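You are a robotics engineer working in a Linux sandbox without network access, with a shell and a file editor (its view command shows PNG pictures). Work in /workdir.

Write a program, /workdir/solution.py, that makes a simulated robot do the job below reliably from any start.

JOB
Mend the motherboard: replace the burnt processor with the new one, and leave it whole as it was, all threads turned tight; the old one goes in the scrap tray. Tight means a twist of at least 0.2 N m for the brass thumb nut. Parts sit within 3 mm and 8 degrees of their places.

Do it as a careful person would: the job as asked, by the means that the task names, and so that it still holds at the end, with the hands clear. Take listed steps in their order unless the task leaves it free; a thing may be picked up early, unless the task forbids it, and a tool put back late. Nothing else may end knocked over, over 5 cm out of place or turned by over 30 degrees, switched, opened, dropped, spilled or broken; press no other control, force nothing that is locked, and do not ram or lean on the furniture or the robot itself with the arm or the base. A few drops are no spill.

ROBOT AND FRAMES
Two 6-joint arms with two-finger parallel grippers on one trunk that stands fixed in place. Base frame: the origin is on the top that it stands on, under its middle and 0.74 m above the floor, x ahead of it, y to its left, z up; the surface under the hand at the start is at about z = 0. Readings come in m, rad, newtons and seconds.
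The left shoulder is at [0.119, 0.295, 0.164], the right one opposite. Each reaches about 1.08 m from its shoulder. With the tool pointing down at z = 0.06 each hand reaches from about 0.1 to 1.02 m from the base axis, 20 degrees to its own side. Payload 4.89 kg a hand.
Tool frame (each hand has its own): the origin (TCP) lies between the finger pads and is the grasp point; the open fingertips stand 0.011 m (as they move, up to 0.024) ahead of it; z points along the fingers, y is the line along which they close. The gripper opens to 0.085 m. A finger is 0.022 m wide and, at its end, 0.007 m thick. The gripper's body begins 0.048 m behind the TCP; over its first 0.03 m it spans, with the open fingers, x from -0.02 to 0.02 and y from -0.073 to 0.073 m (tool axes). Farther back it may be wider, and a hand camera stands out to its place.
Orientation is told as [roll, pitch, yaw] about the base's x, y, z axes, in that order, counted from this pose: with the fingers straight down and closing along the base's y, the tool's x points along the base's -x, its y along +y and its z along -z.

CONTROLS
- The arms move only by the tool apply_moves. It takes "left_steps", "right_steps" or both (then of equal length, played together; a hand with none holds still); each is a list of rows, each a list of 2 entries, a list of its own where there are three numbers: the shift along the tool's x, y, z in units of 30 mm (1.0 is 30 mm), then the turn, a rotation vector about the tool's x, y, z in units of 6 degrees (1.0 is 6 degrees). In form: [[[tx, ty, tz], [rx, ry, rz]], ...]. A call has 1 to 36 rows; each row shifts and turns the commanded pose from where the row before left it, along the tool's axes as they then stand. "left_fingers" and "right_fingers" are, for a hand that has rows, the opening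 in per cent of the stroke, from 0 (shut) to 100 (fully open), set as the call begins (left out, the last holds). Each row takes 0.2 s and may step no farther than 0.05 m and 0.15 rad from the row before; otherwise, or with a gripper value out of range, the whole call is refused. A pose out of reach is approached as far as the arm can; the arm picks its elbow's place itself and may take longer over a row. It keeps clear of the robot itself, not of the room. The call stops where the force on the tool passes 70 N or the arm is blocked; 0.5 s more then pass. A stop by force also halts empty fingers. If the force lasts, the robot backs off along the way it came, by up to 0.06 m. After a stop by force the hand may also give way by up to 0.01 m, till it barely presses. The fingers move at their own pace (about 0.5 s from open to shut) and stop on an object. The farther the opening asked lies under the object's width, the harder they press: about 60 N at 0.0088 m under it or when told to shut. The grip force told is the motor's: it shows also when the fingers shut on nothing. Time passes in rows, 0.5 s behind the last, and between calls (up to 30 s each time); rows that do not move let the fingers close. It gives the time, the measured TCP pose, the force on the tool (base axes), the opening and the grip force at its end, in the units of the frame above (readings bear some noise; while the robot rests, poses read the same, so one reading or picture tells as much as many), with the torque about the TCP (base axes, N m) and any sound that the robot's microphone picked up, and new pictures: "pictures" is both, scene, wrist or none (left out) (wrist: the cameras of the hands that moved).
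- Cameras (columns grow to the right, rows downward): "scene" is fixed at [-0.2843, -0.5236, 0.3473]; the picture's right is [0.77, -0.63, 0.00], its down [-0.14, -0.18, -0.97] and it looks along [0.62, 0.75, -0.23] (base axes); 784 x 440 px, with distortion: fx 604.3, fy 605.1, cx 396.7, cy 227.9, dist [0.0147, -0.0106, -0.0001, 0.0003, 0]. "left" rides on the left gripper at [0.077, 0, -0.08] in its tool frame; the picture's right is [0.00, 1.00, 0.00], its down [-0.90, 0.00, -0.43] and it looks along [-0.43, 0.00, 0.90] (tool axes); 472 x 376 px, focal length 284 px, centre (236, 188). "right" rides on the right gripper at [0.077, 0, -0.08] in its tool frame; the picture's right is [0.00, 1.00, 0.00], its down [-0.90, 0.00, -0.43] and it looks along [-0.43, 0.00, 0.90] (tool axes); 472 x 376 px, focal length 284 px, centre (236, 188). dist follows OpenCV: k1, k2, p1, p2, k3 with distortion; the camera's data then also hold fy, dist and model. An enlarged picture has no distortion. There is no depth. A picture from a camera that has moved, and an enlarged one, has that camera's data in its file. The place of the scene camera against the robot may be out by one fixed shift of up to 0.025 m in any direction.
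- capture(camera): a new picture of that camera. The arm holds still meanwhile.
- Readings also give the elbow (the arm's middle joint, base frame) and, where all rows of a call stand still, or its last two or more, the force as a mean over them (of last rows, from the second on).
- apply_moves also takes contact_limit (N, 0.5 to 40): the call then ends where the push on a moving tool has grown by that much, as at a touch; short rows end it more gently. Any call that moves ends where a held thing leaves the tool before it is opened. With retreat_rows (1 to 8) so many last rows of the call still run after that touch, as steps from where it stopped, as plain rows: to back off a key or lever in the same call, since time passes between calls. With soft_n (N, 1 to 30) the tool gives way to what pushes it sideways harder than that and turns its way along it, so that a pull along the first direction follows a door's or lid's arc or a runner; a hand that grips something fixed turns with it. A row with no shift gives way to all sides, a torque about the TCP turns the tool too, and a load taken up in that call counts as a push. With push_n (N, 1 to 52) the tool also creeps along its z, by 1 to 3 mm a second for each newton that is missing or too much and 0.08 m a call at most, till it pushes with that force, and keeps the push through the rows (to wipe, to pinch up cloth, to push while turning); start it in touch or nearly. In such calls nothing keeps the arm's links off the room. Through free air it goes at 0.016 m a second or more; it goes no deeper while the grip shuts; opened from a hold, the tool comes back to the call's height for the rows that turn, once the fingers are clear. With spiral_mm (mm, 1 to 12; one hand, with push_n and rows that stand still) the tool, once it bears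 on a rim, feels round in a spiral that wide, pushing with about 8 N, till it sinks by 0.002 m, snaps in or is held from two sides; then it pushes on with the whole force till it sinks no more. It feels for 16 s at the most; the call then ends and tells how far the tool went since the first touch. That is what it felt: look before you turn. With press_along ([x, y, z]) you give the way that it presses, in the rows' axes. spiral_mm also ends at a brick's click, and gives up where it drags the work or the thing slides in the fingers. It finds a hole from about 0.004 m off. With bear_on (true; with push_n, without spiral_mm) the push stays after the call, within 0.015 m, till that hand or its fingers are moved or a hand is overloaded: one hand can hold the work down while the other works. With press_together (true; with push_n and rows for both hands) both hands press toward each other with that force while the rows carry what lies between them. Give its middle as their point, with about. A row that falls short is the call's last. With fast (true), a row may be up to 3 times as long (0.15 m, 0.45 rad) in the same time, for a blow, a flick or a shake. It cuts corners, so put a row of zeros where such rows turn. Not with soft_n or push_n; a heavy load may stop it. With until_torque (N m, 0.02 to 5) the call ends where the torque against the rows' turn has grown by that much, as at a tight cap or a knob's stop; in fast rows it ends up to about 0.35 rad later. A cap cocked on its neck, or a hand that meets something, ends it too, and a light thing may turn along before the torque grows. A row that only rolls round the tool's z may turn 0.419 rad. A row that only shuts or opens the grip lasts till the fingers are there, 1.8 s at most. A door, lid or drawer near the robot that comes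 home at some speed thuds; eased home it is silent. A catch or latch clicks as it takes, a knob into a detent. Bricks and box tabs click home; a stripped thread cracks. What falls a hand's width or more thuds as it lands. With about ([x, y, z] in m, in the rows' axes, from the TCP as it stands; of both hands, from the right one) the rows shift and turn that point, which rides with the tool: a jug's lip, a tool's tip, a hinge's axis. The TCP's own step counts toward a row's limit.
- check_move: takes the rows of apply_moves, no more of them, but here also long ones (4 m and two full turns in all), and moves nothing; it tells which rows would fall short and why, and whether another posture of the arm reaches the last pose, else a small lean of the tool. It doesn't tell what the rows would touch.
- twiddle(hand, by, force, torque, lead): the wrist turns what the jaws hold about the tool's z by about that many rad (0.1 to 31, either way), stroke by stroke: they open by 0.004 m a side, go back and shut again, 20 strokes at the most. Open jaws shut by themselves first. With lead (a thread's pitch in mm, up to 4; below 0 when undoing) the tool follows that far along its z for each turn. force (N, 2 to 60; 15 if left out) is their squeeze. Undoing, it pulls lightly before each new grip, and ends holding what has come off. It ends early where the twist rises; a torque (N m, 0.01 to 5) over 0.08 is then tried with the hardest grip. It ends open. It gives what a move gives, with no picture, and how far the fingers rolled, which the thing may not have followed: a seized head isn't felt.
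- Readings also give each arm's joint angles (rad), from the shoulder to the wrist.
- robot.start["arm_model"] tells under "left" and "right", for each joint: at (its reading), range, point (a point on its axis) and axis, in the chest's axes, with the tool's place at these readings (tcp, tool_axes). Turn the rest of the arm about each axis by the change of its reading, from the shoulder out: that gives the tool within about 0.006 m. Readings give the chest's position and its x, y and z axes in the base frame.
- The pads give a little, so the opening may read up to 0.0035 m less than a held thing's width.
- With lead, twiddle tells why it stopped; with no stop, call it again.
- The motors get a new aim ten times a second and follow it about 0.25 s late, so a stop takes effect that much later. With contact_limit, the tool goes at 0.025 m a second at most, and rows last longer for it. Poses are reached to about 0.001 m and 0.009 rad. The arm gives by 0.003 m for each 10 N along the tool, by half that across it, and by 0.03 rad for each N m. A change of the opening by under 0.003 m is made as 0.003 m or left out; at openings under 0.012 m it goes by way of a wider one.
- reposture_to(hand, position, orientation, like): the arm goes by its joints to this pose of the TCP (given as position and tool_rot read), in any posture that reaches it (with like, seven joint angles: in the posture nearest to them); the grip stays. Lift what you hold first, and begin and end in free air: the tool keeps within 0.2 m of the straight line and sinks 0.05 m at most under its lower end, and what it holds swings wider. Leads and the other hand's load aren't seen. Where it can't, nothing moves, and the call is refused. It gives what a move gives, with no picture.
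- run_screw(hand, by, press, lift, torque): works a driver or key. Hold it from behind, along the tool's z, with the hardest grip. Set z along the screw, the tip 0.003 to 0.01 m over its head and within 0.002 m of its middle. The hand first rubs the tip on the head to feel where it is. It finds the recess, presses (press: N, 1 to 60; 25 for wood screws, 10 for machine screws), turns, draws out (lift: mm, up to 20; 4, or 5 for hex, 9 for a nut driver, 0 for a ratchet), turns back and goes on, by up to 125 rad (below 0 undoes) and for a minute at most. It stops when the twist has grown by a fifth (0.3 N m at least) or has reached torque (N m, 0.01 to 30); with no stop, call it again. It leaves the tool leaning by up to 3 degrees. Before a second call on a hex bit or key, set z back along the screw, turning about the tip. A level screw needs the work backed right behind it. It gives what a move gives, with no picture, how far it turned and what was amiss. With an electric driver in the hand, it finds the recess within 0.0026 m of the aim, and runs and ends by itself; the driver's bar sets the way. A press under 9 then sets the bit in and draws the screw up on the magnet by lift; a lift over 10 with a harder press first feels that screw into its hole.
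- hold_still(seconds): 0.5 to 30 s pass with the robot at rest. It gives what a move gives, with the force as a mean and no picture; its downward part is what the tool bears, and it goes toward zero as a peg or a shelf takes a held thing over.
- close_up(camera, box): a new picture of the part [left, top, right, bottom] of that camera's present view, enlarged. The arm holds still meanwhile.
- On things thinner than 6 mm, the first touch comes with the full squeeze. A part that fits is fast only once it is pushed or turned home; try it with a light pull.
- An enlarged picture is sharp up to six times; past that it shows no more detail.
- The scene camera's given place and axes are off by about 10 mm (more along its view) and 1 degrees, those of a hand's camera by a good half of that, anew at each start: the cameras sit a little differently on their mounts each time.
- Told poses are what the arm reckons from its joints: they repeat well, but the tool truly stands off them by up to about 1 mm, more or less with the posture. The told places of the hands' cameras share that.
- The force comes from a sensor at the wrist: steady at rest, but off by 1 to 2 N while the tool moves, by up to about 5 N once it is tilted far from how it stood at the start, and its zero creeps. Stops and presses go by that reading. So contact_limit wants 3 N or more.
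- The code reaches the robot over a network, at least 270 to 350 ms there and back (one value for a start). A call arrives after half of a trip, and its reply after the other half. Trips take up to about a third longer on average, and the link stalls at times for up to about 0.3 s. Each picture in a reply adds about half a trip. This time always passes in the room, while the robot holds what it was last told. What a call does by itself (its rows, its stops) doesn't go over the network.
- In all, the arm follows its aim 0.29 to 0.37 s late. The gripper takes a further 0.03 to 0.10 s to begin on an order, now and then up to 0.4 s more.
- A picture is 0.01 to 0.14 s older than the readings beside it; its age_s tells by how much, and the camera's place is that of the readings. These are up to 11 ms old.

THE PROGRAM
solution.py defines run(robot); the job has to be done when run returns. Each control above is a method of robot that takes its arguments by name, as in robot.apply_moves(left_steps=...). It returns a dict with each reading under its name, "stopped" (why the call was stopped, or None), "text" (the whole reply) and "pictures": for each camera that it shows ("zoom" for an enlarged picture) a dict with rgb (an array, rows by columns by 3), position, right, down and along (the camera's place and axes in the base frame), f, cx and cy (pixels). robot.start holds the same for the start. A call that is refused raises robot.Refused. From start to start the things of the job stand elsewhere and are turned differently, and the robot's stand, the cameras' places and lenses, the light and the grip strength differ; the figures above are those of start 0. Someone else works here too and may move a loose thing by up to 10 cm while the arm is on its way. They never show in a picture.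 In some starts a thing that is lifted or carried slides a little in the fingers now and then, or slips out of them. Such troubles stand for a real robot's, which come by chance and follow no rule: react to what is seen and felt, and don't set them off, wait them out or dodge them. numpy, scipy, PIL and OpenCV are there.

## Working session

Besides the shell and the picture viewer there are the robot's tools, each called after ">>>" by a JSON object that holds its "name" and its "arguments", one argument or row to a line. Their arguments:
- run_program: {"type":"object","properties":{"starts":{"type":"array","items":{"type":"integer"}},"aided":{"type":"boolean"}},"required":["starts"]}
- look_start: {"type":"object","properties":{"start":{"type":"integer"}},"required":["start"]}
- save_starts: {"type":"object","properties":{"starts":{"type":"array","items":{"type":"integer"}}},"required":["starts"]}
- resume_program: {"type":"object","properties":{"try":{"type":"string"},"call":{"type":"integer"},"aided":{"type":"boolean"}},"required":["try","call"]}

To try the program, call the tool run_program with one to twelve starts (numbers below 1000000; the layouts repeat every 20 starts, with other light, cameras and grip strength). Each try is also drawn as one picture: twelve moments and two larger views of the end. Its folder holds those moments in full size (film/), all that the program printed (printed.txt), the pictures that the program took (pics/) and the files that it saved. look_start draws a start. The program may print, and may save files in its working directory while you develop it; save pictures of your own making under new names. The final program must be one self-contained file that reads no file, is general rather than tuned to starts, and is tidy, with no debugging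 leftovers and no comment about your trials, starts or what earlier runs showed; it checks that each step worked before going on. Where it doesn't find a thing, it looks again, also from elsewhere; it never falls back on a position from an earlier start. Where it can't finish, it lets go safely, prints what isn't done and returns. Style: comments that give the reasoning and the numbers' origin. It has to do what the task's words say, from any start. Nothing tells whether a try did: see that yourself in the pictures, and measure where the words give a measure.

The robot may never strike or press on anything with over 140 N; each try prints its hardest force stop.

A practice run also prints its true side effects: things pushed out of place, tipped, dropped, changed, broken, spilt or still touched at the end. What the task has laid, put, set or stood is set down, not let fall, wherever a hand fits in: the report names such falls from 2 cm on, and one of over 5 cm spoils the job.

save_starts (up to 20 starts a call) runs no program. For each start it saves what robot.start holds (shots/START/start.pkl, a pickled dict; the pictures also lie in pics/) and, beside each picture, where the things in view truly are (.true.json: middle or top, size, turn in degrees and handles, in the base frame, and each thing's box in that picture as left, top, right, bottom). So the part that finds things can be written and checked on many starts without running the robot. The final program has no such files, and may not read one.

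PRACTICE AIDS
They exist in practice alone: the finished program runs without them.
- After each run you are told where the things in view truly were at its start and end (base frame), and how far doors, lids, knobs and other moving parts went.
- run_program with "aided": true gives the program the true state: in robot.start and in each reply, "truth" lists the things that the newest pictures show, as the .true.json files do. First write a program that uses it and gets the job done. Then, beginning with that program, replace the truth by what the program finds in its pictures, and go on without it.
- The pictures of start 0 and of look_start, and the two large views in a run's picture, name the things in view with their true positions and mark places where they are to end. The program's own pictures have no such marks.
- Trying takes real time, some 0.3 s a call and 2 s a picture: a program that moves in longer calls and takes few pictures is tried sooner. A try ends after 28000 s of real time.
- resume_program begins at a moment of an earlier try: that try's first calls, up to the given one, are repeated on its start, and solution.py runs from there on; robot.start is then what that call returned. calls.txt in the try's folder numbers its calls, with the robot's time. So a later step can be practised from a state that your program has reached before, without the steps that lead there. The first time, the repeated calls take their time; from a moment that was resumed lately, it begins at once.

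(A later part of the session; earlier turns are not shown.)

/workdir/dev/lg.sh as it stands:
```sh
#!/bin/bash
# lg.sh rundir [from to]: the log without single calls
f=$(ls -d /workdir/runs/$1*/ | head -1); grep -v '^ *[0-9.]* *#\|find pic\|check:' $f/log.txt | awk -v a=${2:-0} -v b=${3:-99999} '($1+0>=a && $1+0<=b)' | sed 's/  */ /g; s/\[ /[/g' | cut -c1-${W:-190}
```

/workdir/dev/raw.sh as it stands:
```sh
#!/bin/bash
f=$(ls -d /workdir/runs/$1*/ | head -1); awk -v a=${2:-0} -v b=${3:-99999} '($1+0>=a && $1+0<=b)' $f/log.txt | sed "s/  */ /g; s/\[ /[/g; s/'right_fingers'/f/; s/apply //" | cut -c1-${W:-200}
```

```bash
cd /workdir; sed -n 200,344p src/b_shapes.py
```

```text
        shape.paint('dark', lattice([-4, 4], side * np.array([33, 42, 52])), 30, 0.5)
    shape.paint('light', np.r_[circle(7, count=6), [[0, 0]]], 12)
    shape.paint('dark', np.r_[lattice([-24, 24], [-24, -18, 18, 24]), circle(10.5, count=8)], 12)
    shape.paint('dark', lattice([-16, 16], [-52, -42, 42, 52]), 14, -0.5, facing=0)
    shape.paint('dark', np.r_[lattice([-24, 24], [-24, -18, 18, 24]), lattice([0], [-56, 0, 56])], 0,
                facing=-Z)
    shape.paint_sides('dark', box(27.5, 27.5), [6], 12)
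    shape.pinch([(0, 0, 6)], X, 55)
    shape.pinch([(-21, 0, 6), (21, 0, 6)], Y, 55)                       # beside the arms
    shape.stands([X], 55)
    return shape.finished()


def nut_shape():
    shape = Shape(1.5)
    shape.block(circle(12.8, count=48), 5, 15)                          # mean of the flutes
    shape.solid(circle(6.4), 0, 5)
    shape.edge(circle(6.4), 0)
    for z in (0, 15):
        shape.edge(circle(3.2, count=16), z)
    shape.paint('gold', np.r_[circle(11, count=12), circle(6, count=6)], 15)
    shape.paint('gold', circle(11, count=12), 5, facing=-Z)
    shape.paint_sides('gold', circle(12.8), [7, 13], 4)
    shape.paint_sides('gold', circle(6.4, count=12), [2], 4)
    shape.surround('gold', circle(16, count=12), 15, 10)
    across = [turn(z=angle)[:3, 0] for angle in np.arange(8) * np.pi / 8]
    for line in across:
        shape.pinch([(0, 0, 10)], line, 25.6)
    shape.pinch([(0, 0, 7.5)], Z, 15)
    shape.stands(across, 0)
    return shape.finished()


def bar_shape():
    shape = Shape(4)
    shape.solid(box(7, 59), 0, 10)
    shape.edge(box(7, 59), 0)
    shape.edge(box(6.8, 58.8), 10, step=2.5)                            # inside its chamfer
    for z, facing in ((10, Z), (0, -Z)):
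        shape.paint('red', lattice([-4.5, 4.5], span(56, 14)), z, facing=facing)
        for side in (-1, 1):
            shape.edge(circle(3.9, y=side * STUD_Y, count=20), z)
    shape.paint_sides('red', box(7, 59), [5], 14)
    shape.surround('red', box(11, 63), 10, 12)
    for line, width in ((X, 14), (Z, 10)):
        shape.pinch(lattice([0], [0, -40, 40], [5]), line, width)
    shape.stands([X], 40)
    shape.downs[1] = (Z, 0)         # its top and its foot are alike
    del shape.ways_up[1]
    return shape.finished()


def sink_shape():
    shape = Shape(10)
    shape.solid(box(25, 25), 0, 3)
    shape.edge(box(25, 25), 0, step=4)
    fins = np.linspace(-24.2, 24.2, 15)
    for x in fins:
        top = 24 if abs(x) < 8 else 26                                  # the groove for the bar
        fin = rectangle(x - 0.8, x + 0.8, -25, 25)
        shape.solid(fin, 0, top)
        shape.edge(fin, top)
        for corner in fin[[0, 2]]:
            shape.upright_edge(*corner, 3, top)
        shape.paint('light', lattice([x], [-22, 0, 22]), top, 0.5 / len(fins))
    shape.paint('grey', lattice(span(21, 7), span(21, 7)), 25)
    shape.paint('light', lattice(span(21, 14), span(21, 14)), 0, facing=-Z)
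    shape.paint_sides('grey', box(25, 25), [5, 21], 12)
    shape.surround('grey', box(29, 29), 26, 12)
    for line in (X, Y):
        shape.pinch([(0, 0, 13)], line, 50)
    shape.stands([X, Y], 40)
    return shape.finished()


def processor_shape(colour, underside):
    """The cut, gold corner is at (-x, +y), as it is in the socket."""
    def cut_square(half, cut):
        return np.array([[-half, -half], [half, -half], [half, half],
                         [cut - half, half], [-half, half - cut]])

    shape = Shape(2)
    shape.block(cut_square(20, 5.5), 0, 2)
    shape.solid(cut_square(18.7, 4.7), 2, 6)
    shape.edge(cut_square(18.7, 4.7), 6)
    shape.edge(np.array([[-18.6, 5.2], [-5.2, 18.6]]), 6)
    band = np.array([[-16, 11], [-13.5, 13.5], [-11, 16]])
    shape.paint('gold', band, 6, 0.5)
    shape.paint(colour, along(box(16, 16), 8)[0][:10], 6)
    shape.paint(colour, lattice([-15.5], [-10, -2]), 6, 0.2)
    shape.paint(underside, lattice(span(16, 16), span(16, 16)), 0, facing=-Z)
    shape.surround(colour, box(24, 24), 6, 12, 0.7)
    shape.paint(underside, along(box(24, 24), 12)[0], 0, -0.7, facing=-Z)
    for line in (X, Y):
        shape.pinch([(0, 0, 2)], line, 40)
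    shape.stands([], 80)
    return shape.finished()


def tray_shape():
    shape = Shape(5)
    shape.edge(rounded(-65, 65, -55, 55, 12), 26)
    shape.edge(rounded(-65, 65, -55, 55, 12), 0)
    shape.solid(rounded(-65, 65, -55, 55, 12), 0, 26)
    shape.paint('red', along(box(58, 48), 16)[0], 26)
    shape.surround('red', box(73, 63), 26, 16)
    return shape.finished()


def pad_shape():
    """The pink pad on which the new processor waits."""
    shape = Shape(5)
    shape.solid(box(35, 35), 0, 3)
    shape.solid(box(20, 20), 3, 22)
    shape.edge(box(35, 35), 3)
    shape.paint('pink', along(box(30, 30), 12)[0], 3)
    shape.surround('pink', box(42, 42), 3, 16)
    return shape.finished()


def finger_solids(gap):
    """The fingers and their links in the tool's frame, a little oversize."""
    inner, tip = gap / 2 / MM, tip_lead(gap) / MM
    solids = []
    for side in (-1, 1):
        for width, y0, y1, z in ((12, inner - 0.3, inner + 10, tip + 1),
                                 (16, inner + 5, inner + 60, tip - 12),
                                 (20, max(0.8 * inner, 7), 70, tip - 51)):
            solids.append(prism(rectangle(-width, width, *sorted((side * y0, side * y1))), -60, z))
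    return solids


def hand_skin(gap):
    """Points on the outside of the fingers, gripper, camera and flange, in the tool's frame."""
    inner, tip = gap / 2 / MM, tip_lead(gap) / MM
    finger = np.r_[lattice(span(11, 5.5), inner + np.array([0, 3.7, 7.5]), [tip]),
                   lattice([-11, 11], [inner, inner + 8], tip - np.array([6, 12, 20])),
                   lattice([-12, 0, 12], [inner, inner + 13], [tip - 30]),
                   lattice(span(19, 9.5), inner + np.array([0, 15, 30]), [tip - 45]),
                   lattice(span(20, 10), np.arange(0, 74, 12), [-48])]
    camera = np.array([[x, y, z] for y in span(24, 12)
                       for x, z in ((56, -84), (70, -78), (84, -72), (98, -66), (110, -92))])
    rings = [np.c_[circle(radius, count=20), np.full(20, z)]
             for radius, z in ((40, -78), (40, -130), (48, -190))]
    return np.concatenate([finger, finger * [1, -1, 1], camera, *rings]) * MM
```

```bash
cd /workdir; W=220 dev/raw.sh "043*401" 886 901; W=220 dev/raw.sh "043*402" 884 899; grep -l TOPPLE runs/*/log.txt
```

```text
 886.5 #472 27 {f: 100.0} [326.3 -375.8 110.4] [0. 0.2 179.7] F [0.3, -0.8, 0.3] Mz 0.0 gap 85.0 0.0 
 886.5 #473 close_up [30, 55, 427, 370] 
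 886.5 INSPECT clamp bar True at [317. -378. -0.] pic 473 best mid [315.4 -376. 7.2] tilt 90 col 0.96 met 0.88 t 4 took mid [315. -376. 7.] tilt 90 T [315 -376 7] y-45.0 t90
 886.5 SET_RIGHT clamp bar
 886.5 TOPPLE clamp bar
 895.3 #476 13 {f: 0.0} [306.2 -386.1 50.3] [-0.2 0.1 -134.8] F [-0.1, -1.1, 0.6] Mz 0.0 gap 0.0 41.1 
 897.9 #477 12 {'contact_limit': 5} [306.2 -386.1 37.7] [-0.2 0.1 -134.8] F [0.3, -1.3, 0.6] Mz 0.01 gap 0.0 40.4 >> stopped in row 9 (right hand): the force on the tool changed by as much as was asked; the commanded pos
 899.6 #478 5 {'push_n': 3} [299.3 -393.2 36.5] [0.1 -0.2 -134.8] F [-0.1, -0.7, 0.0] Mz 0.01 gap 0.0 40.5 >> right hand out of reach, approached as far as the arm can: row 4 (row 4: the arm would meet the robot's body; 
 900.9 #479 2 [299.1 -393.1 76.3] [0.1 -0.2 -134.8] F [0.4, -1.0, 0.1] Mz 0.0 gap 0.0 41.2 
 900.9 LOCATE clamp bar
 900.9 PRINT Looking for the clamp bar.
 884.1 #456 27 {f: 100.0} [459.4 -400.7 110.2] [-0.1 0. -179.9] F [0.1, 0.6, -0.1] Mz -0.06 gap 84.8 0.1 
 884.1 #457 close_up [0, 0, 472, 376] 
 884.1 INSPECT clamp bar True at [460. -401. 0.] pic 457 best mid [459.7 -400.5 7.8] tilt 90 col 0.92 met 0.78 t 4 took mid [460. -400. 8.] tilt 90 T [460 -400 7] y-86.0 t90
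 884.1 SET_RIGHT clamp bar
 884.1 TOPPLE clamp bar
 892.9 #460 9 {f: 0.0} [446.3 -401.2 51.2] [-0.1 0. -176.7] F [0.5, 0.9, 0.6] Mz -0.04 gap 0.0 35.0 
 895.6 #461 12 {'contact_limit': 5} [446.3 -401.4 37.6] [-0.1 0.1 -176.7] F [-0.1, 0.8, 1.5] Mz -0.03 gap 0.0 34.8 >> stopped in row 9 (right hand): the force on the tool changed by as much as was asked; the commanded po
 897.5 #462 5 {'push_n': 3} [434.5 -402.1 36.4] [-0.1 0.1 -176.8] F [0.9, 0.3, 0.3] Mz -0.04 gap 0.0 35.2 
 898.8 #463 2 [434.2 -402. 76.2] [-0.1 0.1 -176.7] F [0.2, 0.5, -0.4] Mz -0.06 gap 0.0 35.0 
 898.8 LOCATE clamp bar
 898.8 PRINT Looking for the clamp bar.
runs/023_start22/log.txt
runs/024_start22/log.txt
runs/043_start401/log.txt
runs/043_start402/log.txt
```

```bash
cd /workdir; for r in 023_start22 024_start22; do grep -n -A8 TOPPLE runs/$r/log.txt | sed "s/  */ /g" | cut -c1-170 | grep -v check | head -24; done; for n in 403 413; do echo == $n; W=200 dev/lg.sh "043*$n" | grep -n 'DROP\|STACK\|Stopped' ; done
```

```text
50:1026.5 TOPPLE clamp bar
51-1035.9 #55 apply 9 {'right_fingers': 0.0} [250.5 308.1 46.7] [ 0.1 0.1 173.2] F [-0.9, -0.6, -1.0] Mz 0.0 gap 0.0 42.9 
52-1038.5 #56 apply 8 {'contact_limit': 5} [250.2 308.2 34.6] [ 0.2 0.1 173.2] F [-0.6, -1.1, -0.1] Mz 0.0 gap 0.0 43.1 
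53-1040.0 #57 apply 3 {'contact_limit': 5} [246.4 308.8 34.7] [ -0.3 0. 173.2] F [-0.4, -0.7, -1.3] Mz 0.01 gap 0.0 43.1 
54-1043.0 #58 apply 10 {'contact_limit': 5} [230.5 309.9 40.2] [ -0.3 0. 173.2] F [-0.4, -0.4, -0.8] Mz -0.02 gap 0.0 43.2 
55-1044.5 #59 apply 2 [230.8 310. 80.5] [ 0. -0.3 173.2] F [-0.9, -0.4, -1.4] Mz -0.02 gap 0.0 43.3 
56-1044.5 LOCATE clamp bar
57-1044.5 PRINT Looking for the clamp bar.
58-1050.3 #62 apply 19 {'right_fingers': 100.0} [249.3 300.3 250.5] [-0.2 -0.2 90.2] F [-1.3, -0.3, -1.0] Mz -0.03 gap 85.1 0.1 
--
69:1073.0 TOPPLE clamp bar
70-1082.2 #78 apply 9 {'right_fingers': 0.0} [241.5 309.4 46.5] [ 0.1 0. 173.5] F [-1.5, -1.2, -0.1] Mz 0.01 gap 0.0 39.2 
71-1084.6 #79 apply 7 {'contact_limit': 5} [241.3 308.4 34.3] [ 0.1 0. 173. ] F [-1.2, -1.0, -0.3] Mz 0.0 gap 0.0 40.0 
72-1086.3 #80 apply 4 {'contact_limit': 5} [237.2 309.9 34.4] [ -0.4 -0.1 173. ] F [-0.8, -0.7, -1.1] Mz 0.0 gap 0.0 39.7 
73-1089.3 #81 apply 10 {'contact_limit': 5} [221. 310.7 41.2] [ 0.1 0. 173. ] F [-1.3, -0.6, -0.4] Mz -0.01 gap 0.0 39.7 
74-1090.7 #82 apply 2 [221. 311.2 81.1] [ 0. 0. 173.] F [-1.2, -0.8, -1.7] Mz -0.02 gap 0.0 39.8 
75-1090.7 LOCATE clamp bar
76-1090.7 PRINT Looking for the clamp bar.
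77-1096.7 #85 apply 19 {'right_fingers': 100.0} [199.7 299.5 249.5] [-0.1 -0.1 90. ] F [-0.8, -1.3, -1.4] Mz 0.0 gap 85.1 0.1 
--
88:1119.3 TOPPLE clamp bar
89-1128.7 #101 apply 9 {'right_fingers': 0.0} [231.7 309.9 46.6] [ 0.1 0. 173.1] F [-1.0, -0.5, 0.1] Mz 0.01 gap 0.0 32.9 
90-1131.3 #102 apply 8 {'contact_limit': 5} [231.9 309.9 35.4] [ 0.1 0. 173.1] F [-1.1, -0.6, -0.9] Mz 0.0 gap 0.0 32.8 
91-1133.0 #103 apply 4 {'contact_limit': 5} [227.6 309.6 34.5] [ 0.1 0.1 173.1] F [-0.7, -0.8, -0.5] Mz 0.0 gap 0.0 33.1 
50:1027.3 TOPPLE clamp bar
51-1036.8 #55 apply 9 {'right_fingers': 0.0} [216.8 311. 50.3] [ 0.1 -0.3 174. ] F [-0.2, -0.7, -0.4] Mz 0.0 gap 0.0 43.6 
52-1039.5 #56 apply 12 {'contact_limit': 5} [216.5 311.8 37.7] [ 0.1 -0.3 173.5] F [-0.5, -1.1, 0.2] Mz 0.0 gap 0.0 42.7 >> stopped in row 10 (right hand): the force on t
53-1041.6 #57 apply 5 {'push_n': 3} [205.2 312.6 35.2] [ 0. 0.2 173.5] F [-0.6, -0.4, -0.2] Mz 0.01 gap 0.0 43.3 
54-1042.9 #58 apply 2 [205.3 312.5 75.2] [ 0. 0.2 173.5] F [-1.3, -0.8, -1.2] Mz -0.01 gap 0.0 42.9 
55-1042.9 LOCATE clamp bar
56-1042.9 PRINT Looking for the clamp bar.
57-1049.0 #61 apply 19 {'right_fingers': 100.0} [200.1 300.1 249.4] [ 0. 0. 90.2] F [-0.3, -1.0, -1.1] Mz -0.01 gap 85.1 0.1 
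58-1049.0 #62 capture 
== 403
22: 183.2 PRINT DROP first thumb nut [167.6 -12.7 106.4][-0.4 0. -0.1]
85: 858.7 PRINT STACK first thumb nut on fan [250.6 230. -0.1][-0.1 -0. -0. ] [237.2 210.7 12.8][70.5 67.3 67.3]
151:1397.2 PRINT STACK clamp bar on first thumb nut [309.8 280. 0. ][0. -0. 89.7] [287.4 269.6 0. ][0. 0. -0.1]
153:1401.0 PRINT DROP clamp bar [162.5 174.3 106.2][-0.1 0. -0.1]
194:1632.8 PRINT DROP heat sink [302.1 190.2 27.2][-0.3 0.7 -1.3]
214:1744.8 PRINT DROP burnt processor [239.5 -227.6 40.9][0.3 -0.4 87.4]
304:2383.6 PRINT DROP second thumb nut [134.2 57.7 75.2][-0.3 0.1 -0.2]
352:2927.4 PRINT Stopped: cannot find the second thumb nut. Not done: the second thumb nut screwed on; the thumb nuts turned tight; the fan pushed on; the scrap tray checked.
== 413
21: 183.0 PRINT STACK first thumb nut on fan [250. 229.7 -0.1][-0.1 0. -0.1] [255.9 208.7 0. ][0. 0. 0.2]
23: 187.5 PRINT DROP first thumb nut [236.9 105.4 60.3][-0.2 0.1 0.2]
80: 435.3 PRINT Stopped: no way to put the first thumb nut down. Not done: the first thumb nut taken off; the second thumb nut taken off; the clamp bar taken off; the heat sink taken off; the burnt proce
```

```bash
cd /workdir; for n in 416 417 411; do echo == $n; W=200 dev/lg.sh "043*$n" | grep -n 'DROP\|STACK\|Stopped' ; done; cat dev/auto.py; cat dev/cases.txt
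```

```text
== 416
31: 304.4 PRINT DROP second thumb nut [165.1 150.6 106.5][0. -0. 0.3]
86: 532.6 PRINT STACK new processor on fan [370.3 -219.5 -0.1][-0.1 0. 0. ] [353.4 -231. 0. ][0. 0. -19.3]
159:1225.4 PRINT Stopped: cannot grip the new processor. Not done: the new processor put on; the heat sink put on; the clamp bar put on; the first thumb nut screwed on; the second thumb nut screwed on; th
== 417
21: 195.3 PRINT STACK first thumb nut on fan [130.1 -120.3 -0.1][-0. 0. -0.1] [150.1 -95.4 0. ][0. 0. 0.1]
129:1153.4 PRINT DROP first thumb nut [165.3 -116.8 55.1][71.7 -160. -3.1]
235:2171.2 PRINT Stopped: cannot grip the first thumb nut. Not done: the first thumb nut taken off; the second thumb nut taken off; the clamp bar taken off; the heat sink taken off; the burnt processor la
== 411
21: 187.4 PRINT STACK first thumb nut on fan [250.4 218.8 -0.1][0. 0. 45.] [269. 205.9 0. ][0. 0. 0.1]
23: 190.7 PRINT DROP first thumb nut [165.7 42.2 89.7][0.3 -0.6 0.1]
59: 467.1 PRINT STACK second thumb nut on first thumb nut [159.6 -99.3 0. ][0. 0. 0.2] [174.1 -80.2 0. ][-0. -0. -90.]
92: 666.6 PRINT DROP clamp bar [164.9 49.6 105.8][0. -0. 0.3]
159:1088.7 PRINT DROP burnt processor [205.5 15.6 108.2][-0.2 0. 19.3]
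283:1913.7 PRINT Stopped: cannot grip the burnt processor. Not done: the burnt processor laid in the scrap tray; the new processor put on; the heat sink put on; the clamp bar put on; the first thumb nut s
# resume any logged run at a call: finds the run and call by the hand's position, rebuilds the Job, goes on for STEPS steps
exec(open('/workdir/dev/restore.py').read())
import re as _re
def _dev(robot):
    p = np.array(robot.start['right_position']) * 1e3
    for run_, call, steps_ in eval(open('/workdir/dev/cases.txt').read()):
        lines = open('/workdir/runs/%s/log.txt' % run_).read().split('\n')
        k = next(i for i, l in enumerate(lines) if ' #%d ' % call in l)
        q = np.array(_re.findall(r'\[([^\]]*)\]', lines[k])[0].split(), float)
        if np.abs(p - q).max() < 0.6: break
    else: raise SystemExit('no case')
    names = {'fan': 'fan', 'first thumb nut': 'nut0', 'second thumb nut': 'nut1', 'clamp bar': 'bar', 'heat sink': 'sink', 'burnt processor': 'old', 'new processor': 'new', 'scrap tray': 'tray'}
    frames, step, lost = {}, None, None
    for l in lines[:k + 1]:
        m = _re.search(r'SIGHT (.*) True \[([^\]]*)\]\[([^\]]*)\]', l) or _re.search(r'DROP (.*) \[([^\]]*)\]\[([^\]]*)\]', l)
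        if m: frames[names[m[1]]] = (*map(float, m[2].split()), float(m[3].split()[2]))
        m = _re.search(r'The (.*) has slipped', l)
        if m: lost = m[1]
        m = _re.search(r'MISFIT ([a-z ]*) \d', l) or _re.search(r'NUT()xx', l)
        if m: frames.pop(names[m[1]], None)
        m = _re.search(r'\d (TAKE_OFF|SCRAP|PUT_ON|SCREW_ON|TIGHTEN) ?(.*)', l)
        if m and not (m[1] == 'PUT_ON' and 'nut' in m[2]): step, lost = (m[1].lower(), m[2].strip()), None
    st = int(run_.split('start')[1]) % 20
    frames.setdefault('tray', (800, 800, 0, 0)); frames['pad'] = (800, 800, 0, 0)
    job = _restore(robot, run_, frames)
    views = []
    for f in sorted((f for f in _glob.glob('/workdir/runs/%s/pics/*right.png' % run_) if '/000_' not in f), key=lambda f: int(f.split('/')[-1].split('_')[0]))[:3]:
        c = _json.load(open(f.replace('.png', '.json'))); c['rgb'] = cv2.imread(f)[..., ::-1]
        v = View(c, np.eye(4), OPEN, job.eye.mount_error, job.eye.bench_chroma); v.tool = v.told @ inv(job.eye.mount); views.append(v)
    for th in (job.pad, job.tray):
        if th.frame[0, 3] > .7: th.frame = None; job.spot(th, views)
    if 'new' not in frames and step[0] in ('take_off', 'scrap'): job.new.frame = job.pad.frame @ shift(z=.016)
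    job.bench.finish((job.board, job.tray, job.pad))
    np.savez('cal.npz', e=job.eye.mount_error, b=job.board.frame, c=job.eye.bench_chroma)
    for part in job.parts:
        if part.name == lost: part.doubtful = True
    steps = job.steps()
    i = next(i for i, s in enumerate(steps) if s[1].__name__ in (step[0], 'g') and {'take_off': 'taken off', 'scrap': 'laid in', 'put_on': ' on', 'screw_on': 'screwed', 'tighten': 'tight'}[step[0]] in s[0] and step[1] in s[0] and not (step[0] == 'put_on' and 'off' in s[0]))
    _say('RESUME', run_, call, steps[i][0], lost, {n: np.round(f) for n, f in frames.items()})
    try:
        for _, f, *a in steps[i:i + steps_]: f(*a)
        print('steps done')
    except Trouble as e: print(e)
    job.withdraw()
[('035_start220',368,1),('035_start203',380,1),('035_start234',383,1),('035_start295',463,1)]
```

```bash
cd /workdir; W=200 dev/lg.sh "043*413" 180 440 | grep -v 'Looking\|LOCATE' | head -50; W=260 dev/raw.sh "043*413" 380 436 | grep -v 'find pic' | head -14
```

```text
 180.1 GRIP first thumb nut [164.6 0.5 71.2][0. -0. 0.2] in tool [-0.4 -0. 26.5] T [165 100 73] y-90.0 t0 [165 0 79] y69.0 t0
 183.0 FREE_PLACE first thumb nut
 183.0 PLACE [190. -100. 0.][0. 0. 0.2]
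 183.0 PRINT STACK first thumb nut on fan [250. 229.7 -0.1][-0.1 0. -0.1] [255.9 208.7 0. ][0. 0. 0.2]
 183.0 SET_DOWN first thumb nut
 187.5 PRINT DROP first thumb nut [236.9 105.4 60.3][-0.2 0.1 0.2]
 188.8 PRINT The first thumb nut has slipped out of the fingers.
 194.0 SUSPECTS pic 109 [[200, 236, 0]] T 
 215.1 INSPECT first thumb nut False at [237. 105. 30.] pic 121 best mid [204.9 130.2 78.1] tilt 93 col 0.12 met 0.45 t 6 T 
 251.8 INSPECT first thumb nut True at [200. 236. -0.] pic 151 best mid [198.9 239.2 3. ] tilt 0 col 0.83 met 0.78 t 7 took mid [199. 239. 8.] tilt 180 T 
 251.8 PICK first thumb nut
 264.9 SUSPECTS pic 155 [[199, 239, 0]] T 
 297.1 INSPECT first thumb nut True at [199. 239. -0.] pic 186 best mid [199.2 239.2 3. ] tilt 0 col 0.83 met 0.77 t 7 took mid [199. 239. 8.] tilt 180 T 
 297.1 SET_RIGHT first thumb nut
 323.6 FREE_PLACE first thumb nut
 323.6 PLACE [254.1 275.4 15.5][-83.1 40.8 -40.8]
 323.6 SET_DOWN first thumb nut
 342.7 SUSPECTS pic 207 [[259, 285, 0]] T [165 100 73] y-90.0 t0 [259 283 25] y-53.0 t90
 363.8 INSPECT first thumb nut True at [259. 285. 0.] pic 219 best mid [258.8 282.5 25. ] tilt 90 col 0.88 met 0.88 t 6 took mid [259. 283. 25.] tilt 90 T [165 100 73] y-90.0 t0 [259 283 25] y-53.0 t9
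 363.8 SET_RIGHT first thumb nut
 413.8 INSPECT first thumb nut True at [259. 283. 25.] pic 243 best mid [258.7 284.2 25. ] tilt 90 col 0.91 met 0.85 t 6 took mid [259. 284. 25.] tilt 90 T [165 100 73] y-90.0 t0 [258 284 25] y-53.0 t
 413.8 SET_RIGHT first thumb nut
 435.3 FREE_PLACE first thumb nut
 435.3 PLACE [380. -290. 2.6][-0. -0. 172.1]
 435.3 SET_DOWN first thumb nut
 435.3 PRINT no way to [378.7 -299.7 41.5][50.8 44.2 -87.9]
 435.3 FREE_PLACE first thumb nut
 435.3 PLACE [420. -300. 2.6][-0. -0. 172.1]
 435.3 SET_DOWN first thumb nut
 435.3 PRINT no way to [418.7 -309.7 41.5][50.8 44.2 -87.9]
 435.3 FREE_PLACE first thumb nut
 435.3 PLACE [350. -320. 2.6][-0. -0. 172.1]
 435.3 SET_DOWN first thumb nut
 435.3 PRINT no way to [348.7 -329.7 41.5][50.8 44.2 -87.9]
 435.3 FREE_PLACE first thumb nut
 435.3 PLACE [540. -290. 2.6][-0. -0. 127.1]
 435.3 SET_DOWN first thumb nut
 435.3 PRINT no way to [532.2 -295.9 41.5][73. 24.5 -126.4]
 435.3 FREE_PLACE first thumb nut
 435.3 PLACE [340. -360. 2.6][-0. 0. -97.9]
 435.3 SET_DOWN first thumb nut
 435.3 PRINT no way to [349.7 -361.3 41.5][4.1 59.9 -7.1]
 435.3 FREE_PLACE first thumb nut
 435.3 PLACE [540. -330. 2.6][-0. -0. 127.1]
 435.3 SET_DOWN first thumb nut
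 435.3 PRINT no way to [532.2 -335.9 41.5][73. 24.5 -126.4]
 435.3 FREE_PLACE first thumb nut
 435.3 PLACE [370. -390. 2.6][-0. 0. -52.9]
 435.3 SET_DOWN first thumb nut
 435.3 PRINT no way to [377.8 -384.1 41.5][-19.4 57.8 33.6]
 381.2 #224 13 {f: 44.2} [270.9 292.4 67.4] [-0.2 -39.6 -142.2] F [-0.8, -1.1, 0.4] Mz -0.01 gap 37.1 0.1 
 382.6 #225 2 [270.7 291.5 58.2] [0.2 -40. -142.5] F [-0.7, -0.8, 0.9] Mz -0.01 gap 37.1 0.0 
 384.9 #226 7 {'contact_limit': 5} [270.7 291. 36.3] [-0.2 -40.4 -142.8] F [-0.9, -0.3, 2.6] Mz 0.01 gap 37.1 0.0 >> stopped in row 7 (right hand): the force on the tool changed by as much as was asked; the commanded pose now lies on the row's line, as far alo
 386.1 #227 1 {f: 44.2} [270.7 291. 36.3] [-0.2 -40.3 -142.7] F [-1.1, -0.9, 1.5] Mz 0.02 gap 37.1 0.6 
 387.6 #228 3 [270.8 291.5 67.6] [0.2 -40. -142.5] F [-0.8, -0.6, 0.7] Mz 0.02 gap 37.1 0.1 
 387.6 LOCATE first thumb nut
 387.6 PRINT Looking for the first thumb nut.
 387.6 check: right hand would fall short: row 1, 2, 3, 4, 5, 6, 7, 8 (row 1: the arm would meet the other arm; short by 0.074 m and 0.052 rad; 
 392.2 #232 13 {f: 100.0} [270.5 291.5 95.8] [-0.1 0. -142.6] F [0.0, -0.1, -0.1] Mz 0.01 gap 85.3 0.0 
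 398.1 #234 23 {f: 100.0} [259. 282.8 134.9] [0.1 0.3 89.9] F [-0.3, 0.0, 0.1] Mz 0.0 gap 85.3 0.1 
 398.1 #235 close_up [154, 111, 310, 235] 
 404.7 #238 23 {f: 100.0} [258.8 282.1 135.1] [0.4 0.1 -29.7] F [-0.1, -0.3, -0.5] Mz -0.01 gap 85.3 0.1 
 404.7 #239 close_up [131, 94, 326, 249] 
 413.8 #242 35 {f: 100.0} [258.8 282.6 135.1] [0.2 -0.1 179.9] F [-0.3, -0.2, -0.3] Mz 0.0 gap 85.3 0.0 
```

```bash
cd /workdir; W=200 dev/lg.sh "043*416" 500 900 | grep -v 'Looking\|LOCATE' | head -40
```

```text
 507.2 SIGHT scrap tray True [250.2 -169.6 -0.2][-0. -0.1 -90. ] T [250 -170 13] y-90.0 t0
 513.3 SIGHT burnt processor True [250.5 -169.6 3.9][-0. 0. -90.3] T [250 -170 7] y-180.0 t0
 513.3 PUT_ON new processor
 513.3 PICK new processor
 519.0 SIGHT new processor True [40.1 -109.2 16.3][-0. -0. -27.8] T [40 -110 19] y-118.0 t0
 527.0 GRIP new processor [40.1 -109.7 16.1][-0.1 0. -27.6] in tool [0.7 0.3 20. ] T [40 -110 19] y-118.0 t0
 529.3 OFFER new processor
 532.6 PRINT no way to [165.2 101.3 64. ][-0.4 -0.2 90.1]
 532.6 FREE_PLACE new processor
 532.6 PLACE [440. -340. 0.][0. 0. -19.3]
 532.6 PRINT STACK new processor on fan [370.3 -219.5 -0.1][-0.1 0. 0. ] [353.4 -231. 0. ][0. 0. -19.3]
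 532.6 SET_DOWN new processor
 544.7 PICK new processor
 548.9 SUSPECTS pic 302 [[355, -228, 0], [511, -115, 25]] T [355 -232 15] y-109.0 t0
 567.0 INSPECT new processor True at [355. -228. -0.] pic 314 best mid [355.3 -232.3 14.5] tilt 0 col 0.75 met 0.90 t 5 took mid [355. -232. 15.] tilt 0 T [355 -232 15] y-109.0 t0
 590.3 SUSPECTS pic 325 [[355, -229, 0], [511, -115, 25]] T [355 -232 15] y-109.0 t0
 608.6 INSPECT new processor True at [355. -229. 0.] pic 337 best mid [355.3 -232.1 14.6] tilt 0 col 0.75 met 0.90 t 5 took mid [355. -232. 15.] tilt 0 T [355 -232 15] y-109.0 t0
 632.4 SUSPECTS pic 348 [[356, -227, 0], [511, -115, 25]] T [355 -232 15] y-109.0 t0
 650.6 INSPECT new processor True at [356. -227. -0.] pic 360 best mid [355.1 -232.4 14.5] tilt 0 col 0.75 met 0.90 t 4 took mid [355. -232. 15.] tilt 0 T [355 -232 15] y-109.0 t0
 672.9 SUSPECTS pic 371 [[356, -227, 0]] T [355 -232 15] y-109.0 t0
 691.3 INSPECT new processor True at [356. -227. -0.] pic 383 best mid [355.3 -232.2 14.6] tilt 0 col 0.74 met 0.91 t 4 took mid [355. -232. 15.] tilt 0 T [355 -232 15] y-109.0 t0
 714.7 SUSPECTS pic 394 [[356, -227, 0], [511, -115, 25]] T [355 -232 15] y-109.0 t0
 732.9 INSPECT new processor True at [356. -227. -0.] pic 406 best mid [355.4 -232.2 14.5] tilt 0 col 0.75 met 0.89 t 5 took mid [355. -232. 14.] tilt 0 T [355 -232 15] y-109.0 t0
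 756.1 SUSPECTS pic 417 [[355, -228, 0], [511, -115, 25]] T [355 -232 15] y-109.0 t0
 774.4 INSPECT new processor True at [355. -228. -0.] pic 429 best mid [355.1 -232.4 14.6] tilt 0 col 0.75 met 0.90 t 5 took mid [355. -232. 15.] tilt 0 T [355 -232 15] y-109.0 t0
 798.5 SUSPECTS pic 440 [[355, -227, 0], [511, -115, 25]] T [354 -232 15] y-110.0 t0
 816.8 INSPECT new processor True at [355. -227. -0.] pic 452 best mid [354.6 -231.7 14.5] tilt 0 col 0.75 met 0.92 t 5 took mid [355. -232. 14.] tilt 0 T [354 -232 15] y-110.0 t0
 840.1 SUSPECTS pic 463 [[355, -226, 0], [511, -115, 25]] T [354 -232 15] y-110.0 t0
 858.4 INSPECT new processor True at [355. -226. -0.] pic 475 best mid [354.5 -231.8 14.4] tilt 0 col 0.76 met 0.91 t 4 took mid [355. -232. 14.] tilt 0 T [354 -232 15] y-110.0 t0
 883.2 SUSPECTS pic 486 [[355, -227, 0], [511, -115, 25]] T [354 -232 15] y-110.0 t0
```

```bash
cd /workdir; W=420 dev/raw.sh "043*416" 527 533 | grep -v 'find pic' | head -12;  W=220 dev/raw.sh "043*413" 414 436 | grep -v 'find pic' | head -14; W=220 dev/raw.sh "043*413" 435 436 | grep check | sed 's/.*(row/row/' | cut -c1-60 | sort | uniq -c | sort -rn | head -5
```

```text
 527.0 #288 1 {f: 35.3} [40.6 -109.1 36.1] [-0.4 0.2 62.5] F [-0.3, -0.2, 0.4] Mz -0.03 gap 40.0 36.6 
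 527.0 #289 close_up [156, 201, 298, 313] 
 527.0 GRIP new processor [40.1 -109.7 16.1][-0.1 0. -27.6] in tool [0.7 0.3 20. ] T [40 -110 19] y-118.0 t0
 529.3 #290 4 [40.5 -109.5 47.5] [-0.4 0.2 62.5] F [-0.2, -0.6, -0.2] Mz -0.04 gap 40.0 36.7 
 529.3 OFFER new processor
 532.6 #292 27 [83. -48.1 35.8] [-0.3 -0.1 70.8] F [-0.6, -0.5, 0.0] Mz -0.01 gap 40.0 37.5 >> right hand out of reach, approached as far as the arm can: row 9 (row 9: the arm would meet the robot's body; short by 0.003 m and 0.0 rad)
 532.6 PRINT no way to [165.2 101.3 64. ][-0.4 -0.2 90.1]
 532.6 FREE_PLACE new processor
 532.6 PLACE [440. -340. 0.][0. 0. -19.3]
 532.6 PRINT STACK new processor on fan [370.3 -219.5 -0.1][-0.1 0. 0. ] [353.4 -231. 0. ][0. 0. -19.3]
 532.6 SET_DOWN new processor
 428.2 #246 17 {f: 44.2} [269.3 292.5 69.8] [0. -30. -142.9] F [-0.3, -0.1, 1.1] Mz 0.0 gap 37.1 0.0 
 429.6 #247 2 [269.4 293. 59.4] [0. -29.9 -142.4] F [-0.6, -0.6, 1.3] Mz 0.01 gap 37.1 0.0 
 432.1 #248 6 {'contact_limit': 5} [269.6 291.7 36.8] [0.1 -30. -142.9] F [-0.1, -0.1, 1.5] Mz 0.01 gap 37.1 0.2 >> stopped in row 6 (right hand): the force on the tool changed by as much as was asked; the commanded pose
 433.5 #249 1 {f: 18.4} [270.3 291.8 37.8] [0.2 -30. -143. ] F [0.4, -0.6, 3.9] Mz 0.03 gap 25.2 44.0 
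 435.3 #250 4 [269.9 291.7 48.8] [0.1 -30. -142.9] F [-0.4, -0.7, -0.1] Mz -0.02 gap 25.2 44.1 
 435.3 FREE_PLACE first thumb nut
 435.3 PLACE [380. -290. 2.6][-0. -0. 172.1]
 435.3 SET_DOWN first thumb nut
 435.3 check: right hand would fall short: row 2, 3, 4, 5, 6, 7, 8, 9, 10, 11, 12, 13, 14, 15 (row 2: the arm would meet the other arm; short by
 435.3 check: right hand would fall short: row 2, 3, 4, 5, 6, 7, 8, 9, 10, 11, 12, 13, 14, 15, 16 (row 2: the arm would meet the other arm; shor
 435.3 check: right hand would fall short: row 1, 2, 3, 4, 5, 6, 7, 8, 9, 10, 11, 12, 13, 14, 15, 16 (row 1: the arm would meet the other arm; s
 435.3 check: right hand would fall short: row 2, 3, 4, 5, 6, 7, 8, 9, 10, 11, 12, 13, 14, 15, 16 (row 2: the arm would meet the other arm; shor
 435.3 check: right hand would fall short: row 2, 3, 4, 5, 6, 7, 8, 9, 10, 11, 12, 13, 14, 15 (row 2: the arm would meet the other arm; short by
 435.3 check: right hand would fall short: row 2, 3, 4, 5, 6, 7, 8, 9, 10, 11, 12, 13, 14, 15, 16 (row 2: the arm would meet the other arm; shor
     50 row 2: the arm would meet the other arm; short by
     42 row 1: the arm would meet the other arm; short
     41 row 2: the arm would meet the other arm; shor
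     33 row 1: the arm would meet the other arm; short by 
     15 row 1: the arm would meet the other arm; s
```

```bash
cd /workdir; W=215 dev/lg.sh "043*417" 190 1500 | grep -v 'Looking\|LOCATE\|SUSPECTS\|FREE_PL' | sed 's/first thumb nut/N1/; s/\[165 [0-9]* 73\] y-90.0 t0//; s/at \[[^]]*\] pic//' | head -64
```

```text
 192.1 GRIP N1 [165. 99.9 71.3][0. -0. 0.1] in tool [-0.2 -0.1 26.4] T  [165 100 79] y73.0 t0
 195.3 PLACE [260. 300. 0.][0. 0. 0.1]
 195.3 PRINT STACK N1 on fan [130.1 -120.3 -0.1][-0. 0. -0.1] [150.1 -95.4 0. ][0. 0. 0.1]
 195.3 SET_DOWN N1
 233.8 INSPECT N1 True  121 best mid [184.3 -74.9 2.9] tilt 0 col 0.80 met 0.72 t 7 took mid [184. -75. 8.] tilt 180 T 
 233.8 PICK N1
 269.7 INSPECT N1 True  137 best mid [184.3 -74.8 2.8] tilt 0 col 0.79 met 0.70 t 7 took mid [184. -75. 8.] tilt 180 T 
 269.7 SET_RIGHT N1
 283.2 SIGHT fan False [159.6 -24.7 -0.1][-0. 0. -0.1] T 
 283.2 DRAG_OUT N1
 323.7 INSPECT N1 True  163 best mid [176.2 -88. 2.9] tilt 0 col 0.86 met 0.77 t 6 took mid [176. -88. 8.] tilt 180 T  [177 -88 8] y155.0 t180
 323.7 SET_RIGHT N1
 336.6 SIGHT fan False [159.6 -24.7 -0.1][-0. 0. -0.1] T [130 -120 15] y-90.0 t0
 336.6 DRAG_OUT N1
 377.2 INSPECT N1 True  189 best mid [167.3 -102.3 2.8] tilt 0 col 0.85 met 0.72 t 7 took mid [167. -102. 8.] tilt 180 T  [168 -102 8] y155.0 t180
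 377.2 SET_RIGHT N1
 390.5 SIGHT fan False [159.6 -24.7 -0.1][-0. 0. -0.1] T [127 -120 15] y-89.0 t0
 431.0 INSPECT N1 True  216 best mid [167.2 -102.3 7.7] tilt 180 col 0.86 met 0.71 t 7 took mid [167. -102. 8.] tilt 180 T  [168 -102 8] y155.0 t180
 431.0 SET_RIGHT N1
 444.6 SIGHT fan False [159.6 -24.7 -0.1][-0. 0. -0.1] T [127 -120 15] y-89.0 t0
 490.7 INSPECT N1 True  243 best mid [167.3 -102.4 2.8] tilt 0 col 0.85 met 0.71 t 8 took mid [167. -102. 8.] tilt 180 T 
 490.7 SET_RIGHT N1
 505.3 SIGHT fan False [159.6 -24.7 -0.1][-0. 0. -0.1] T 
 544.7 INSPECT N1 True  270 best mid [167.5 -102.3 2.8] tilt 0 col 0.86 met 0.71 t 8 took mid [167. -102. 8.] tilt 180 T  [168 -102 8] y155.0 t180
 544.7 SET_RIGHT N1
 559.2 SIGHT fan False [159.6 -24.7 -0.1][-0. 0. -0.1] T [128 -120 15] y-89.0 t0
 600.9 INSPECT N1 True  297 best mid [167.5 -102.3 2.8] tilt 0 col 0.85 met 0.72 t 7 took mid [168. -102. 8.] tilt 180 T  [168 -102 8] y155.0 t180
 600.9 SET_RIGHT N1
 614.8 SIGHT fan False [159.6 -24.7 -0.1][-0. 0. -0.1] T [128 -120 15] y-89.0 t0
 660.7 INSPECT N1 True  324 best mid [167.7 -102.3 2.9] tilt 0 col 0.85 met 0.74 t 8 took mid [168. -102. 8.] tilt 180 T  [168 -102 8] y156.0 t180
 660.7 SET_RIGHT N1
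 675.1 SIGHT fan False [159.6 -24.7 -0.1][-0. 0. -0.1] T [128 -120 15] y-89.0 t0
 720.5 INSPECT N1 True  351 best mid [167.6 -102.3 2.5] tilt 0 col 0.85 met 0.71 t 8 took mid [168. -102. 7.] tilt 180 T  [168 -102 8] y156.0 t180
 720.5 SET_RIGHT N1
 734.5 SIGHT fan False [159.6 -24.7 -0.1][-0. 0. -0.1] T [128 -120 15] y-89.0 t0
 774.2 INSPECT N1 True  378 best mid [167.5 -102.3 2.9] tilt 0 col 0.85 met 0.72 t 8 took mid [167. -102. 8.] tilt 180 T  [168 -102 8] y156.0 t180
 774.2 SET_RIGHT N1
 789.2 SIGHT fan False [159.6 -24.7 -0.1][-0. 0. -0.1] T [128 -120 15] y-89.0 t0
 837.3 INSPECT N1 True  405 best mid [167.6 -102.4 7.5] tilt 180 col 0.84 met 0.68 t 8 took mid [168. -102. 8.] tilt 180 T  [168 -102 8] y156.0 t180
 837.3 SET_RIGHT N1
 852.3 SIGHT fan False [159.6 -24.7 -0.1][-0. 0. -0.1] T [128 -120 15] y-89.0 t0
 893.0 INSPECT N1 True  432 best mid [167.8 -102.4 7.5] tilt 180 col 0.84 met 0.67 t 7 took mid [168. -102. 8.] tilt 180 T  [168 -102 8] y156.0 t180
 893.0 SET_RIGHT N1
 906.7 SIGHT fan False [159.6 -24.7 -0.1][-0. 0. -0.1] T [127 -120 15] y-89.0 t0
 955.7 INSPECT N1 True  459 best mid [167.6 -102.5 2.4] tilt 0 col 0.85 met 0.72 t 8 took mid [168. -102. 7.] tilt 180 T  [168 -102 8] y156.0 t180
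 955.7 SET_RIGHT N1
 970.6 SIGHT fan False [159.6 -24.7 -0.1][-0. 0. -0.1] T [127 -119 15] y-89.0 t0
1010.6 INSPECT N1 True  486 best mid [167.6 -102.4 7.8] tilt 180 col 0.85 met 0.72 t 8 took mid [168. -102. 8.] tilt 180 T  [168 -102 8] y156.0 t180
1010.6 SET_RIGHT N1
1025.2 SIGHT fan False [159.6 -24.7 -0.1][-0. 0. -0.1] T [127 -118 15] y-88.0 t0
1065.6 INSPECT N1 True  513 best mid [167.6 -102.3 2.5] tilt 0 col 0.84 met 0.74 t 8 took mid [168. -102. 8.] tilt 180 T  [168 -102 8] y156.0 t180
1065.6 SET_RIGHT N1
1080.3 SIGHT fan False [159.6 -24.7 -0.1][-0. 0. -0.1] T [127 -118 15] y-88.0 t0
1080.3 DRAG_OUT N1
1120.2 INSPECT N1 True  539 best mid [166.1 -117. 3.1] tilt 0 col 0.83 met 0.74 t 8 took mid [166. -117. 8.] tilt 180 T  [166 -117 8] y155.0 t180
1120.2 SET_RIGHT N1
1149.6 PLACE [285.8 -244.7 13.9][4.9 -96.8 -65. ]
1149.6 SET_DOWN N1
1153.4 PRINT DROP N1 [165.3 -116.8 55.1][71.7 -160. -3.1]
1154.9 PRINT The N1 has slipped out of the fingers.
1186.7 INSPECT N1 False  571 best mid [173.2 -88.2 3.1] tilt 0 col 0.44 met 0.57 t 7 T 
1224.7 INSPECT N1 True  587 best mid [173. -88.2 2.8] tilt 0 col 0.83 met 0.76 t 6 took mid [173. -88. 8.] tilt 180 T 
1224.7 PICK N1
1260.2 INSPECT N1 True  603 best mid [172.9 -88.1 2.7] tilt 0 col 0.85 met 0.76 t 7 took mid [173. -88. 8.] tilt 180 T 
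```

```bash
cd /workdir; W=215 dev/lg.sh "043*403" 2380 2930 | grep -v 'Looking\|LOCATE\|FREE_PL' | sed 's/second thumb nut/N2/; s/\[165 [0-9]* 7[34]\] y[-0-9.]* t0//' | head -40; cat dev/show.py
```

```text
2383.6 PRINT DROP N2 [134.2 57.7 75.2][-0.3 0.1 -0.2]
2384.9 PRINT The N2 has slipped out of the fingers.
2386.4 PICK N2
2390.0 SUSPECTS pic 1319 [[54, 44, 0]] T [44 41 14] y122.0 t143 
2410.9 INSPECT N2 False at [134. 58. 30.] pic 1331 best mid [137.2 51.6 62.9] tilt 112 col 0.17 met 0.59 t 8 T [41 42 8] y123.0 t180 
2439.2 INSPECT N2 False at [54. 44. 0.] pic 1349 best mid [43. 42.3 3.8] tilt 0 col 0.44 met 0.50 t 7 T [41 42 8] y123.0 t180 
2452.2 SUSPECTS pic 1353 [[126, 85, 0]] T [41 42 8] y123.0 t180 
2474.0 INSPECT N2 False at [126. 85. -0.] pic 1365 best mid [128.8 85.9 3.6] tilt 74 col 0.30 met 0.46 t 7 T [41 42 8] y123.0 t180 
2486.5 SUSPECTS pic 1369 [[43, 42, 0]] T [41 42 8] y123.0 t180 
2492.8 SUSPECTS pic 1373 [] T [41 42 8] y123.0 t180 
2499.8 SUSPECTS pic 1377 [] T [41 42 8] y123.0 t180 
2506.1 SUSPECTS pic 1381 [] T [41 42 8] y123.0 t180 
2514.2 SUSPECTS pic 1385 [] T [41 42 8] y123.0 t180 
2520.6 SUSPECTS pic 1389 [[238, -251, 0]] T [41 42 8] y123.0 t180 
2538.7 INSPECT N2 False at [238. -251. -0.] pic 1401 best mid [232.2 -239.3 1.9] tilt 72 col 0.63 met 0.34 t 7 T [41 42 8] y123.0 t180 
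2553.6 SUSPECTS pic 1405 [] T [41 42 8] y123.0 t180 
2559.8 SUSPECTS pic 1409 [[235, -256, 0]] T [41 42 8] y123.0 t180 
2568.8 SUSPECTS pic 1413 [[43, 42, 0]] T [41 42 8] y123.0 t180 
2591.6 INSPECT N2 False at [134. 58. 30.] pic 1425 best mid [137.2 57.1 62.9] tilt 112 col 0.16 met 0.60 t 8 T [41 42 8] y123.0 t180 
2615.6 INSPECT N2 True at [43. 42. -0.] pic 1446 best mid [42.4 42.4 2.2] tilt 0 col 0.73 met 0.68 t 6 took mid [42. 42. 7.] tilt 180 T [41 42 8] y123.0 t180 
2615.6 SET_RIGHT N2
2642.3 SUSPECTS pic 1460 [] T [41 42 8] y123.0 t180 
2662.3 INSPECT N2 False at [42. 42. 15.] pic 1478 best mid [42.8 42.3 2.9] tilt 0 col 0.47 met 0.48 t 7 T [41 42 8] y123.0 t180 
2675.1 SUSPECTS pic 1482 [] T [41 42 8] y123.0 t180 
2675.1 PRINT no way to [100. 200. 250.][0. 0. 90.]
2689.8 SUSPECTS pic 1511 [[43, 42, 0]] T [41 42 8] y123.0 t180 
2696.1 SUSPECTS pic 1515 [[46, 39, 0]] T [41 42 8] y123.0 t180 
2703.0 SUSPECTS pic 1519 [] T [41 42 8] y123.0 t180 
2712.2 SUSPECTS pic 1523 [[236, -248, 0]] T [41 42 8] y123.0 t180 
2734.4 INSPECT N2 False at [236. -248. 0.] pic 1535 best mid [232.4 -239.2 1.8] tilt 67 col 0.64 met 0.33 t 7 T [41 42 8] y123.0 t180 
2748.0 SUSPECTS pic 1539 [[235, -253, 0]] T [41 42 8] y123.0 t180 
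2755.2 SUSPECTS pic 1543 [] T [41 42 8] y123.0 t180 
2765.1 SUSPECTS pic 1547 [[43, 42, 0]] T [41 42 8] y123.0 t180 
2786.9 INSPECT N2 False at [43. 42. -0.] pic 1566 best mid [42.8 42.4 2.6] tilt 0 col 0.46 met 0.47 t 6 T [41 42 8] y123.0 t180 
2799.0 SUSPECTS pic 1570 [] T [41 42 8] y123.0 t180 
2806.2 SUSPECTS pic 1575 [] T [41 42 8] y123.0 t180 
2812.4 SUSPECTS pic 1579 [[170, 12, 0], [244, -211, 0]] T [41 42 8] y123.0 t180 
2835.3 INSPECT N2 False at [170. 12. -0.] pic 1591 best mid [165.8 1.9 51.5] tilt 90 col 0.66 met 0.35 t 8 T [41 42 8] y123.0 t180 
2864.9 INSPECT N2 False at [244. -211. -0.] pic 1603 best mid [227.8 -235.4 -1.4] tilt 90 col 0.55 met 0.34 t 7 T [41 42 8] y123.0 t180 
2879.8 SUSPECTS pic 1607 [] T [41 42 8] y123.0 t180 
exec(open('/workdir/dev/lib.py').read())
# show.py cols scale run:n ...
ims=[]
for a in sys.argv[3:]:
    r,n=a.split(':'); v=pic(r,int(n)); im=draw(v,[],1,'')
    k=float(sys.argv[2])*472/im.shape[1]; im=cv2.resize(im,None,fx=k,fy=k,interpolation=cv2.INTER_AREA if k<1 else cv2.INTER_CUBIC); cv2.putText(im,a,(3,13),0,.45,(255,255,255)); ims.append(im)
mont(ims,int(sys.argv[1]))
```

```bash
cd /workdir; W=150 dev/raw.sh "043*403" 2411 2665 | grep -v 'find pic\|check' | grep '#' | sed 's/F \[.*gap/gap/' | head -40; python3 dev/show.py 3 0.7 043_start403:1319 $(W=150 dev/raw.sh "043*403" 2411 2440 | grep close_up | sed 's/.*#\([0-9]*\).*/043_start403:\1/') $(W=150 dev/raw.sh "043*403" 2592 2616 | grep close_up | sed 's/.*#\([0-9]*\).*/043_start403:\1/' | head -2)
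```

```text
2424.8 #1334 19 {f: 100.0} [54.3 43.9 136.1] [-0.2 -0.2 90.4] gap 84.7 0.0 
2424.8 #1335 close_up [166, 103, 311, 219] 
2433.8 #1343 27 {f: 100.0} [108.8 12.7 140.8] [-0.1 35. -30.2] gap 84.7 0.0 
2433.8 #1344 close_up [160, 114, 316, 238] 
2439.2 #1348 15 {f: 100.0} [108.7 75.7 140.4] [0.1 35.1 29.8] gap 84.7 0.1 
2439.2 #1349 close_up [159, 115, 314, 239] 
2452.2 #1352 19 {f: 100.0} [149.8 199.8 250.1] [-0.3 -0.1 90. ] gap 84.7 0.2 
2452.2 #1353 capture 
2458.2 #1356 13 {f: 100.0} [125.4 84.8 140.5] [0.2 0.2 90.1] gap 84.7 0.0 
2458.2 #1357 close_up [165, 103, 307, 217] 
2464.8 #1360 23 {f: 100.0} [125.5 85.1 140. ] [0.2 0.2 -29.7] gap 84.7 0.0 
2464.8 #1361 close_up [145, 88, 325, 231] 
2474.0 #1364 35 {f: 100.0} [125.4 85.1 140. ] [0.4 0.2 -180. ] gap 84.7 0.1 
2474.0 #1365 close_up [165, 102, 308, 216] 
2486.5 #1368 19 {f: 100.0} [250. -50.8 249.4] [0.1 -0.5 89.8] gap 84.7 0.0 
2486.5 #1369 capture 
2492.8 #1372 15 {f: 100.0} [100.1 -99.8 250.4] [0. 0.1 89.8] gap 84.7 0.0 
2492.8 #1373 capture 
2499.8 #1376 19 {f: 100.0} [299.2 100.6 249. ] [-0.1 0.2 90.3] gap 84.7 0.1 
2499.8 #1377 capture 
2506.1 #1380 15 {f: 100.0} [300.5 250.1 250.7] [0.2 -0.1 89.8] gap 84.7 0.1 
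2506.1 #1381 capture 
2514.2 #1384 25 {f: 100.0} [251.2 -200. 249.8] [0.2 0. 90.3] gap 84.7 0.1 
2514.2 #1385 capture 
2520.6 #1388 16 {f: 100.0} [349.8 -350.8 250.8] [-0.2 0. 89.9] gap 84.7 0.0 
2520.6 #1389 capture 
2527.0 #1392 16 {f: 100.0} [255.5 -233.8 109.5] [-0.2 0. 89.9] gap 84.7 0.0 
2527.0 #1393 close_up [188, 84, 356, 218] 
2533.7 #1396 23 {f: 100.0} [255.7 -233.8 110.6] [0. 0.1 -29.6] gap 84.7 0.0 
2533.7 #1397 close_up [91, 82, 299, 248] 
2538.7 #1400 15 {f: 100.0} [255.5 -234.5 109.5] [-0.1 0. -90.1] gap 84.7 0.1 
2538.7 #1401 close_up [125, 130, 290, 261] 
2553.6 #1404 30 {f: 100.0} [499.8 -400.8 250.7] [-0.1 0. 89.8] gap 84.7 0.0 
2553.6 #1405 capture 
2559.8 #1408 15 {f: 100.0} [350.6 -499.8 250.1] [-0.1 0. 89.8] gap 84.7 0.1 
2559.8 #1409 capture 
2568.8 #1412 29 {f: 100.0} [146.5 48.6 249.1] [-0.2 -0.1 0.4] gap 84.7 0.0 
2568.8 #1413 capture 
2575.9 #1416 19 {f: 100.0} [133.9 57.7 140.5] [0.1 -0.3 89.8] gap 84.7 0.1 
2575.9 #1417 close_up [153, 107, 320, 239] 
```

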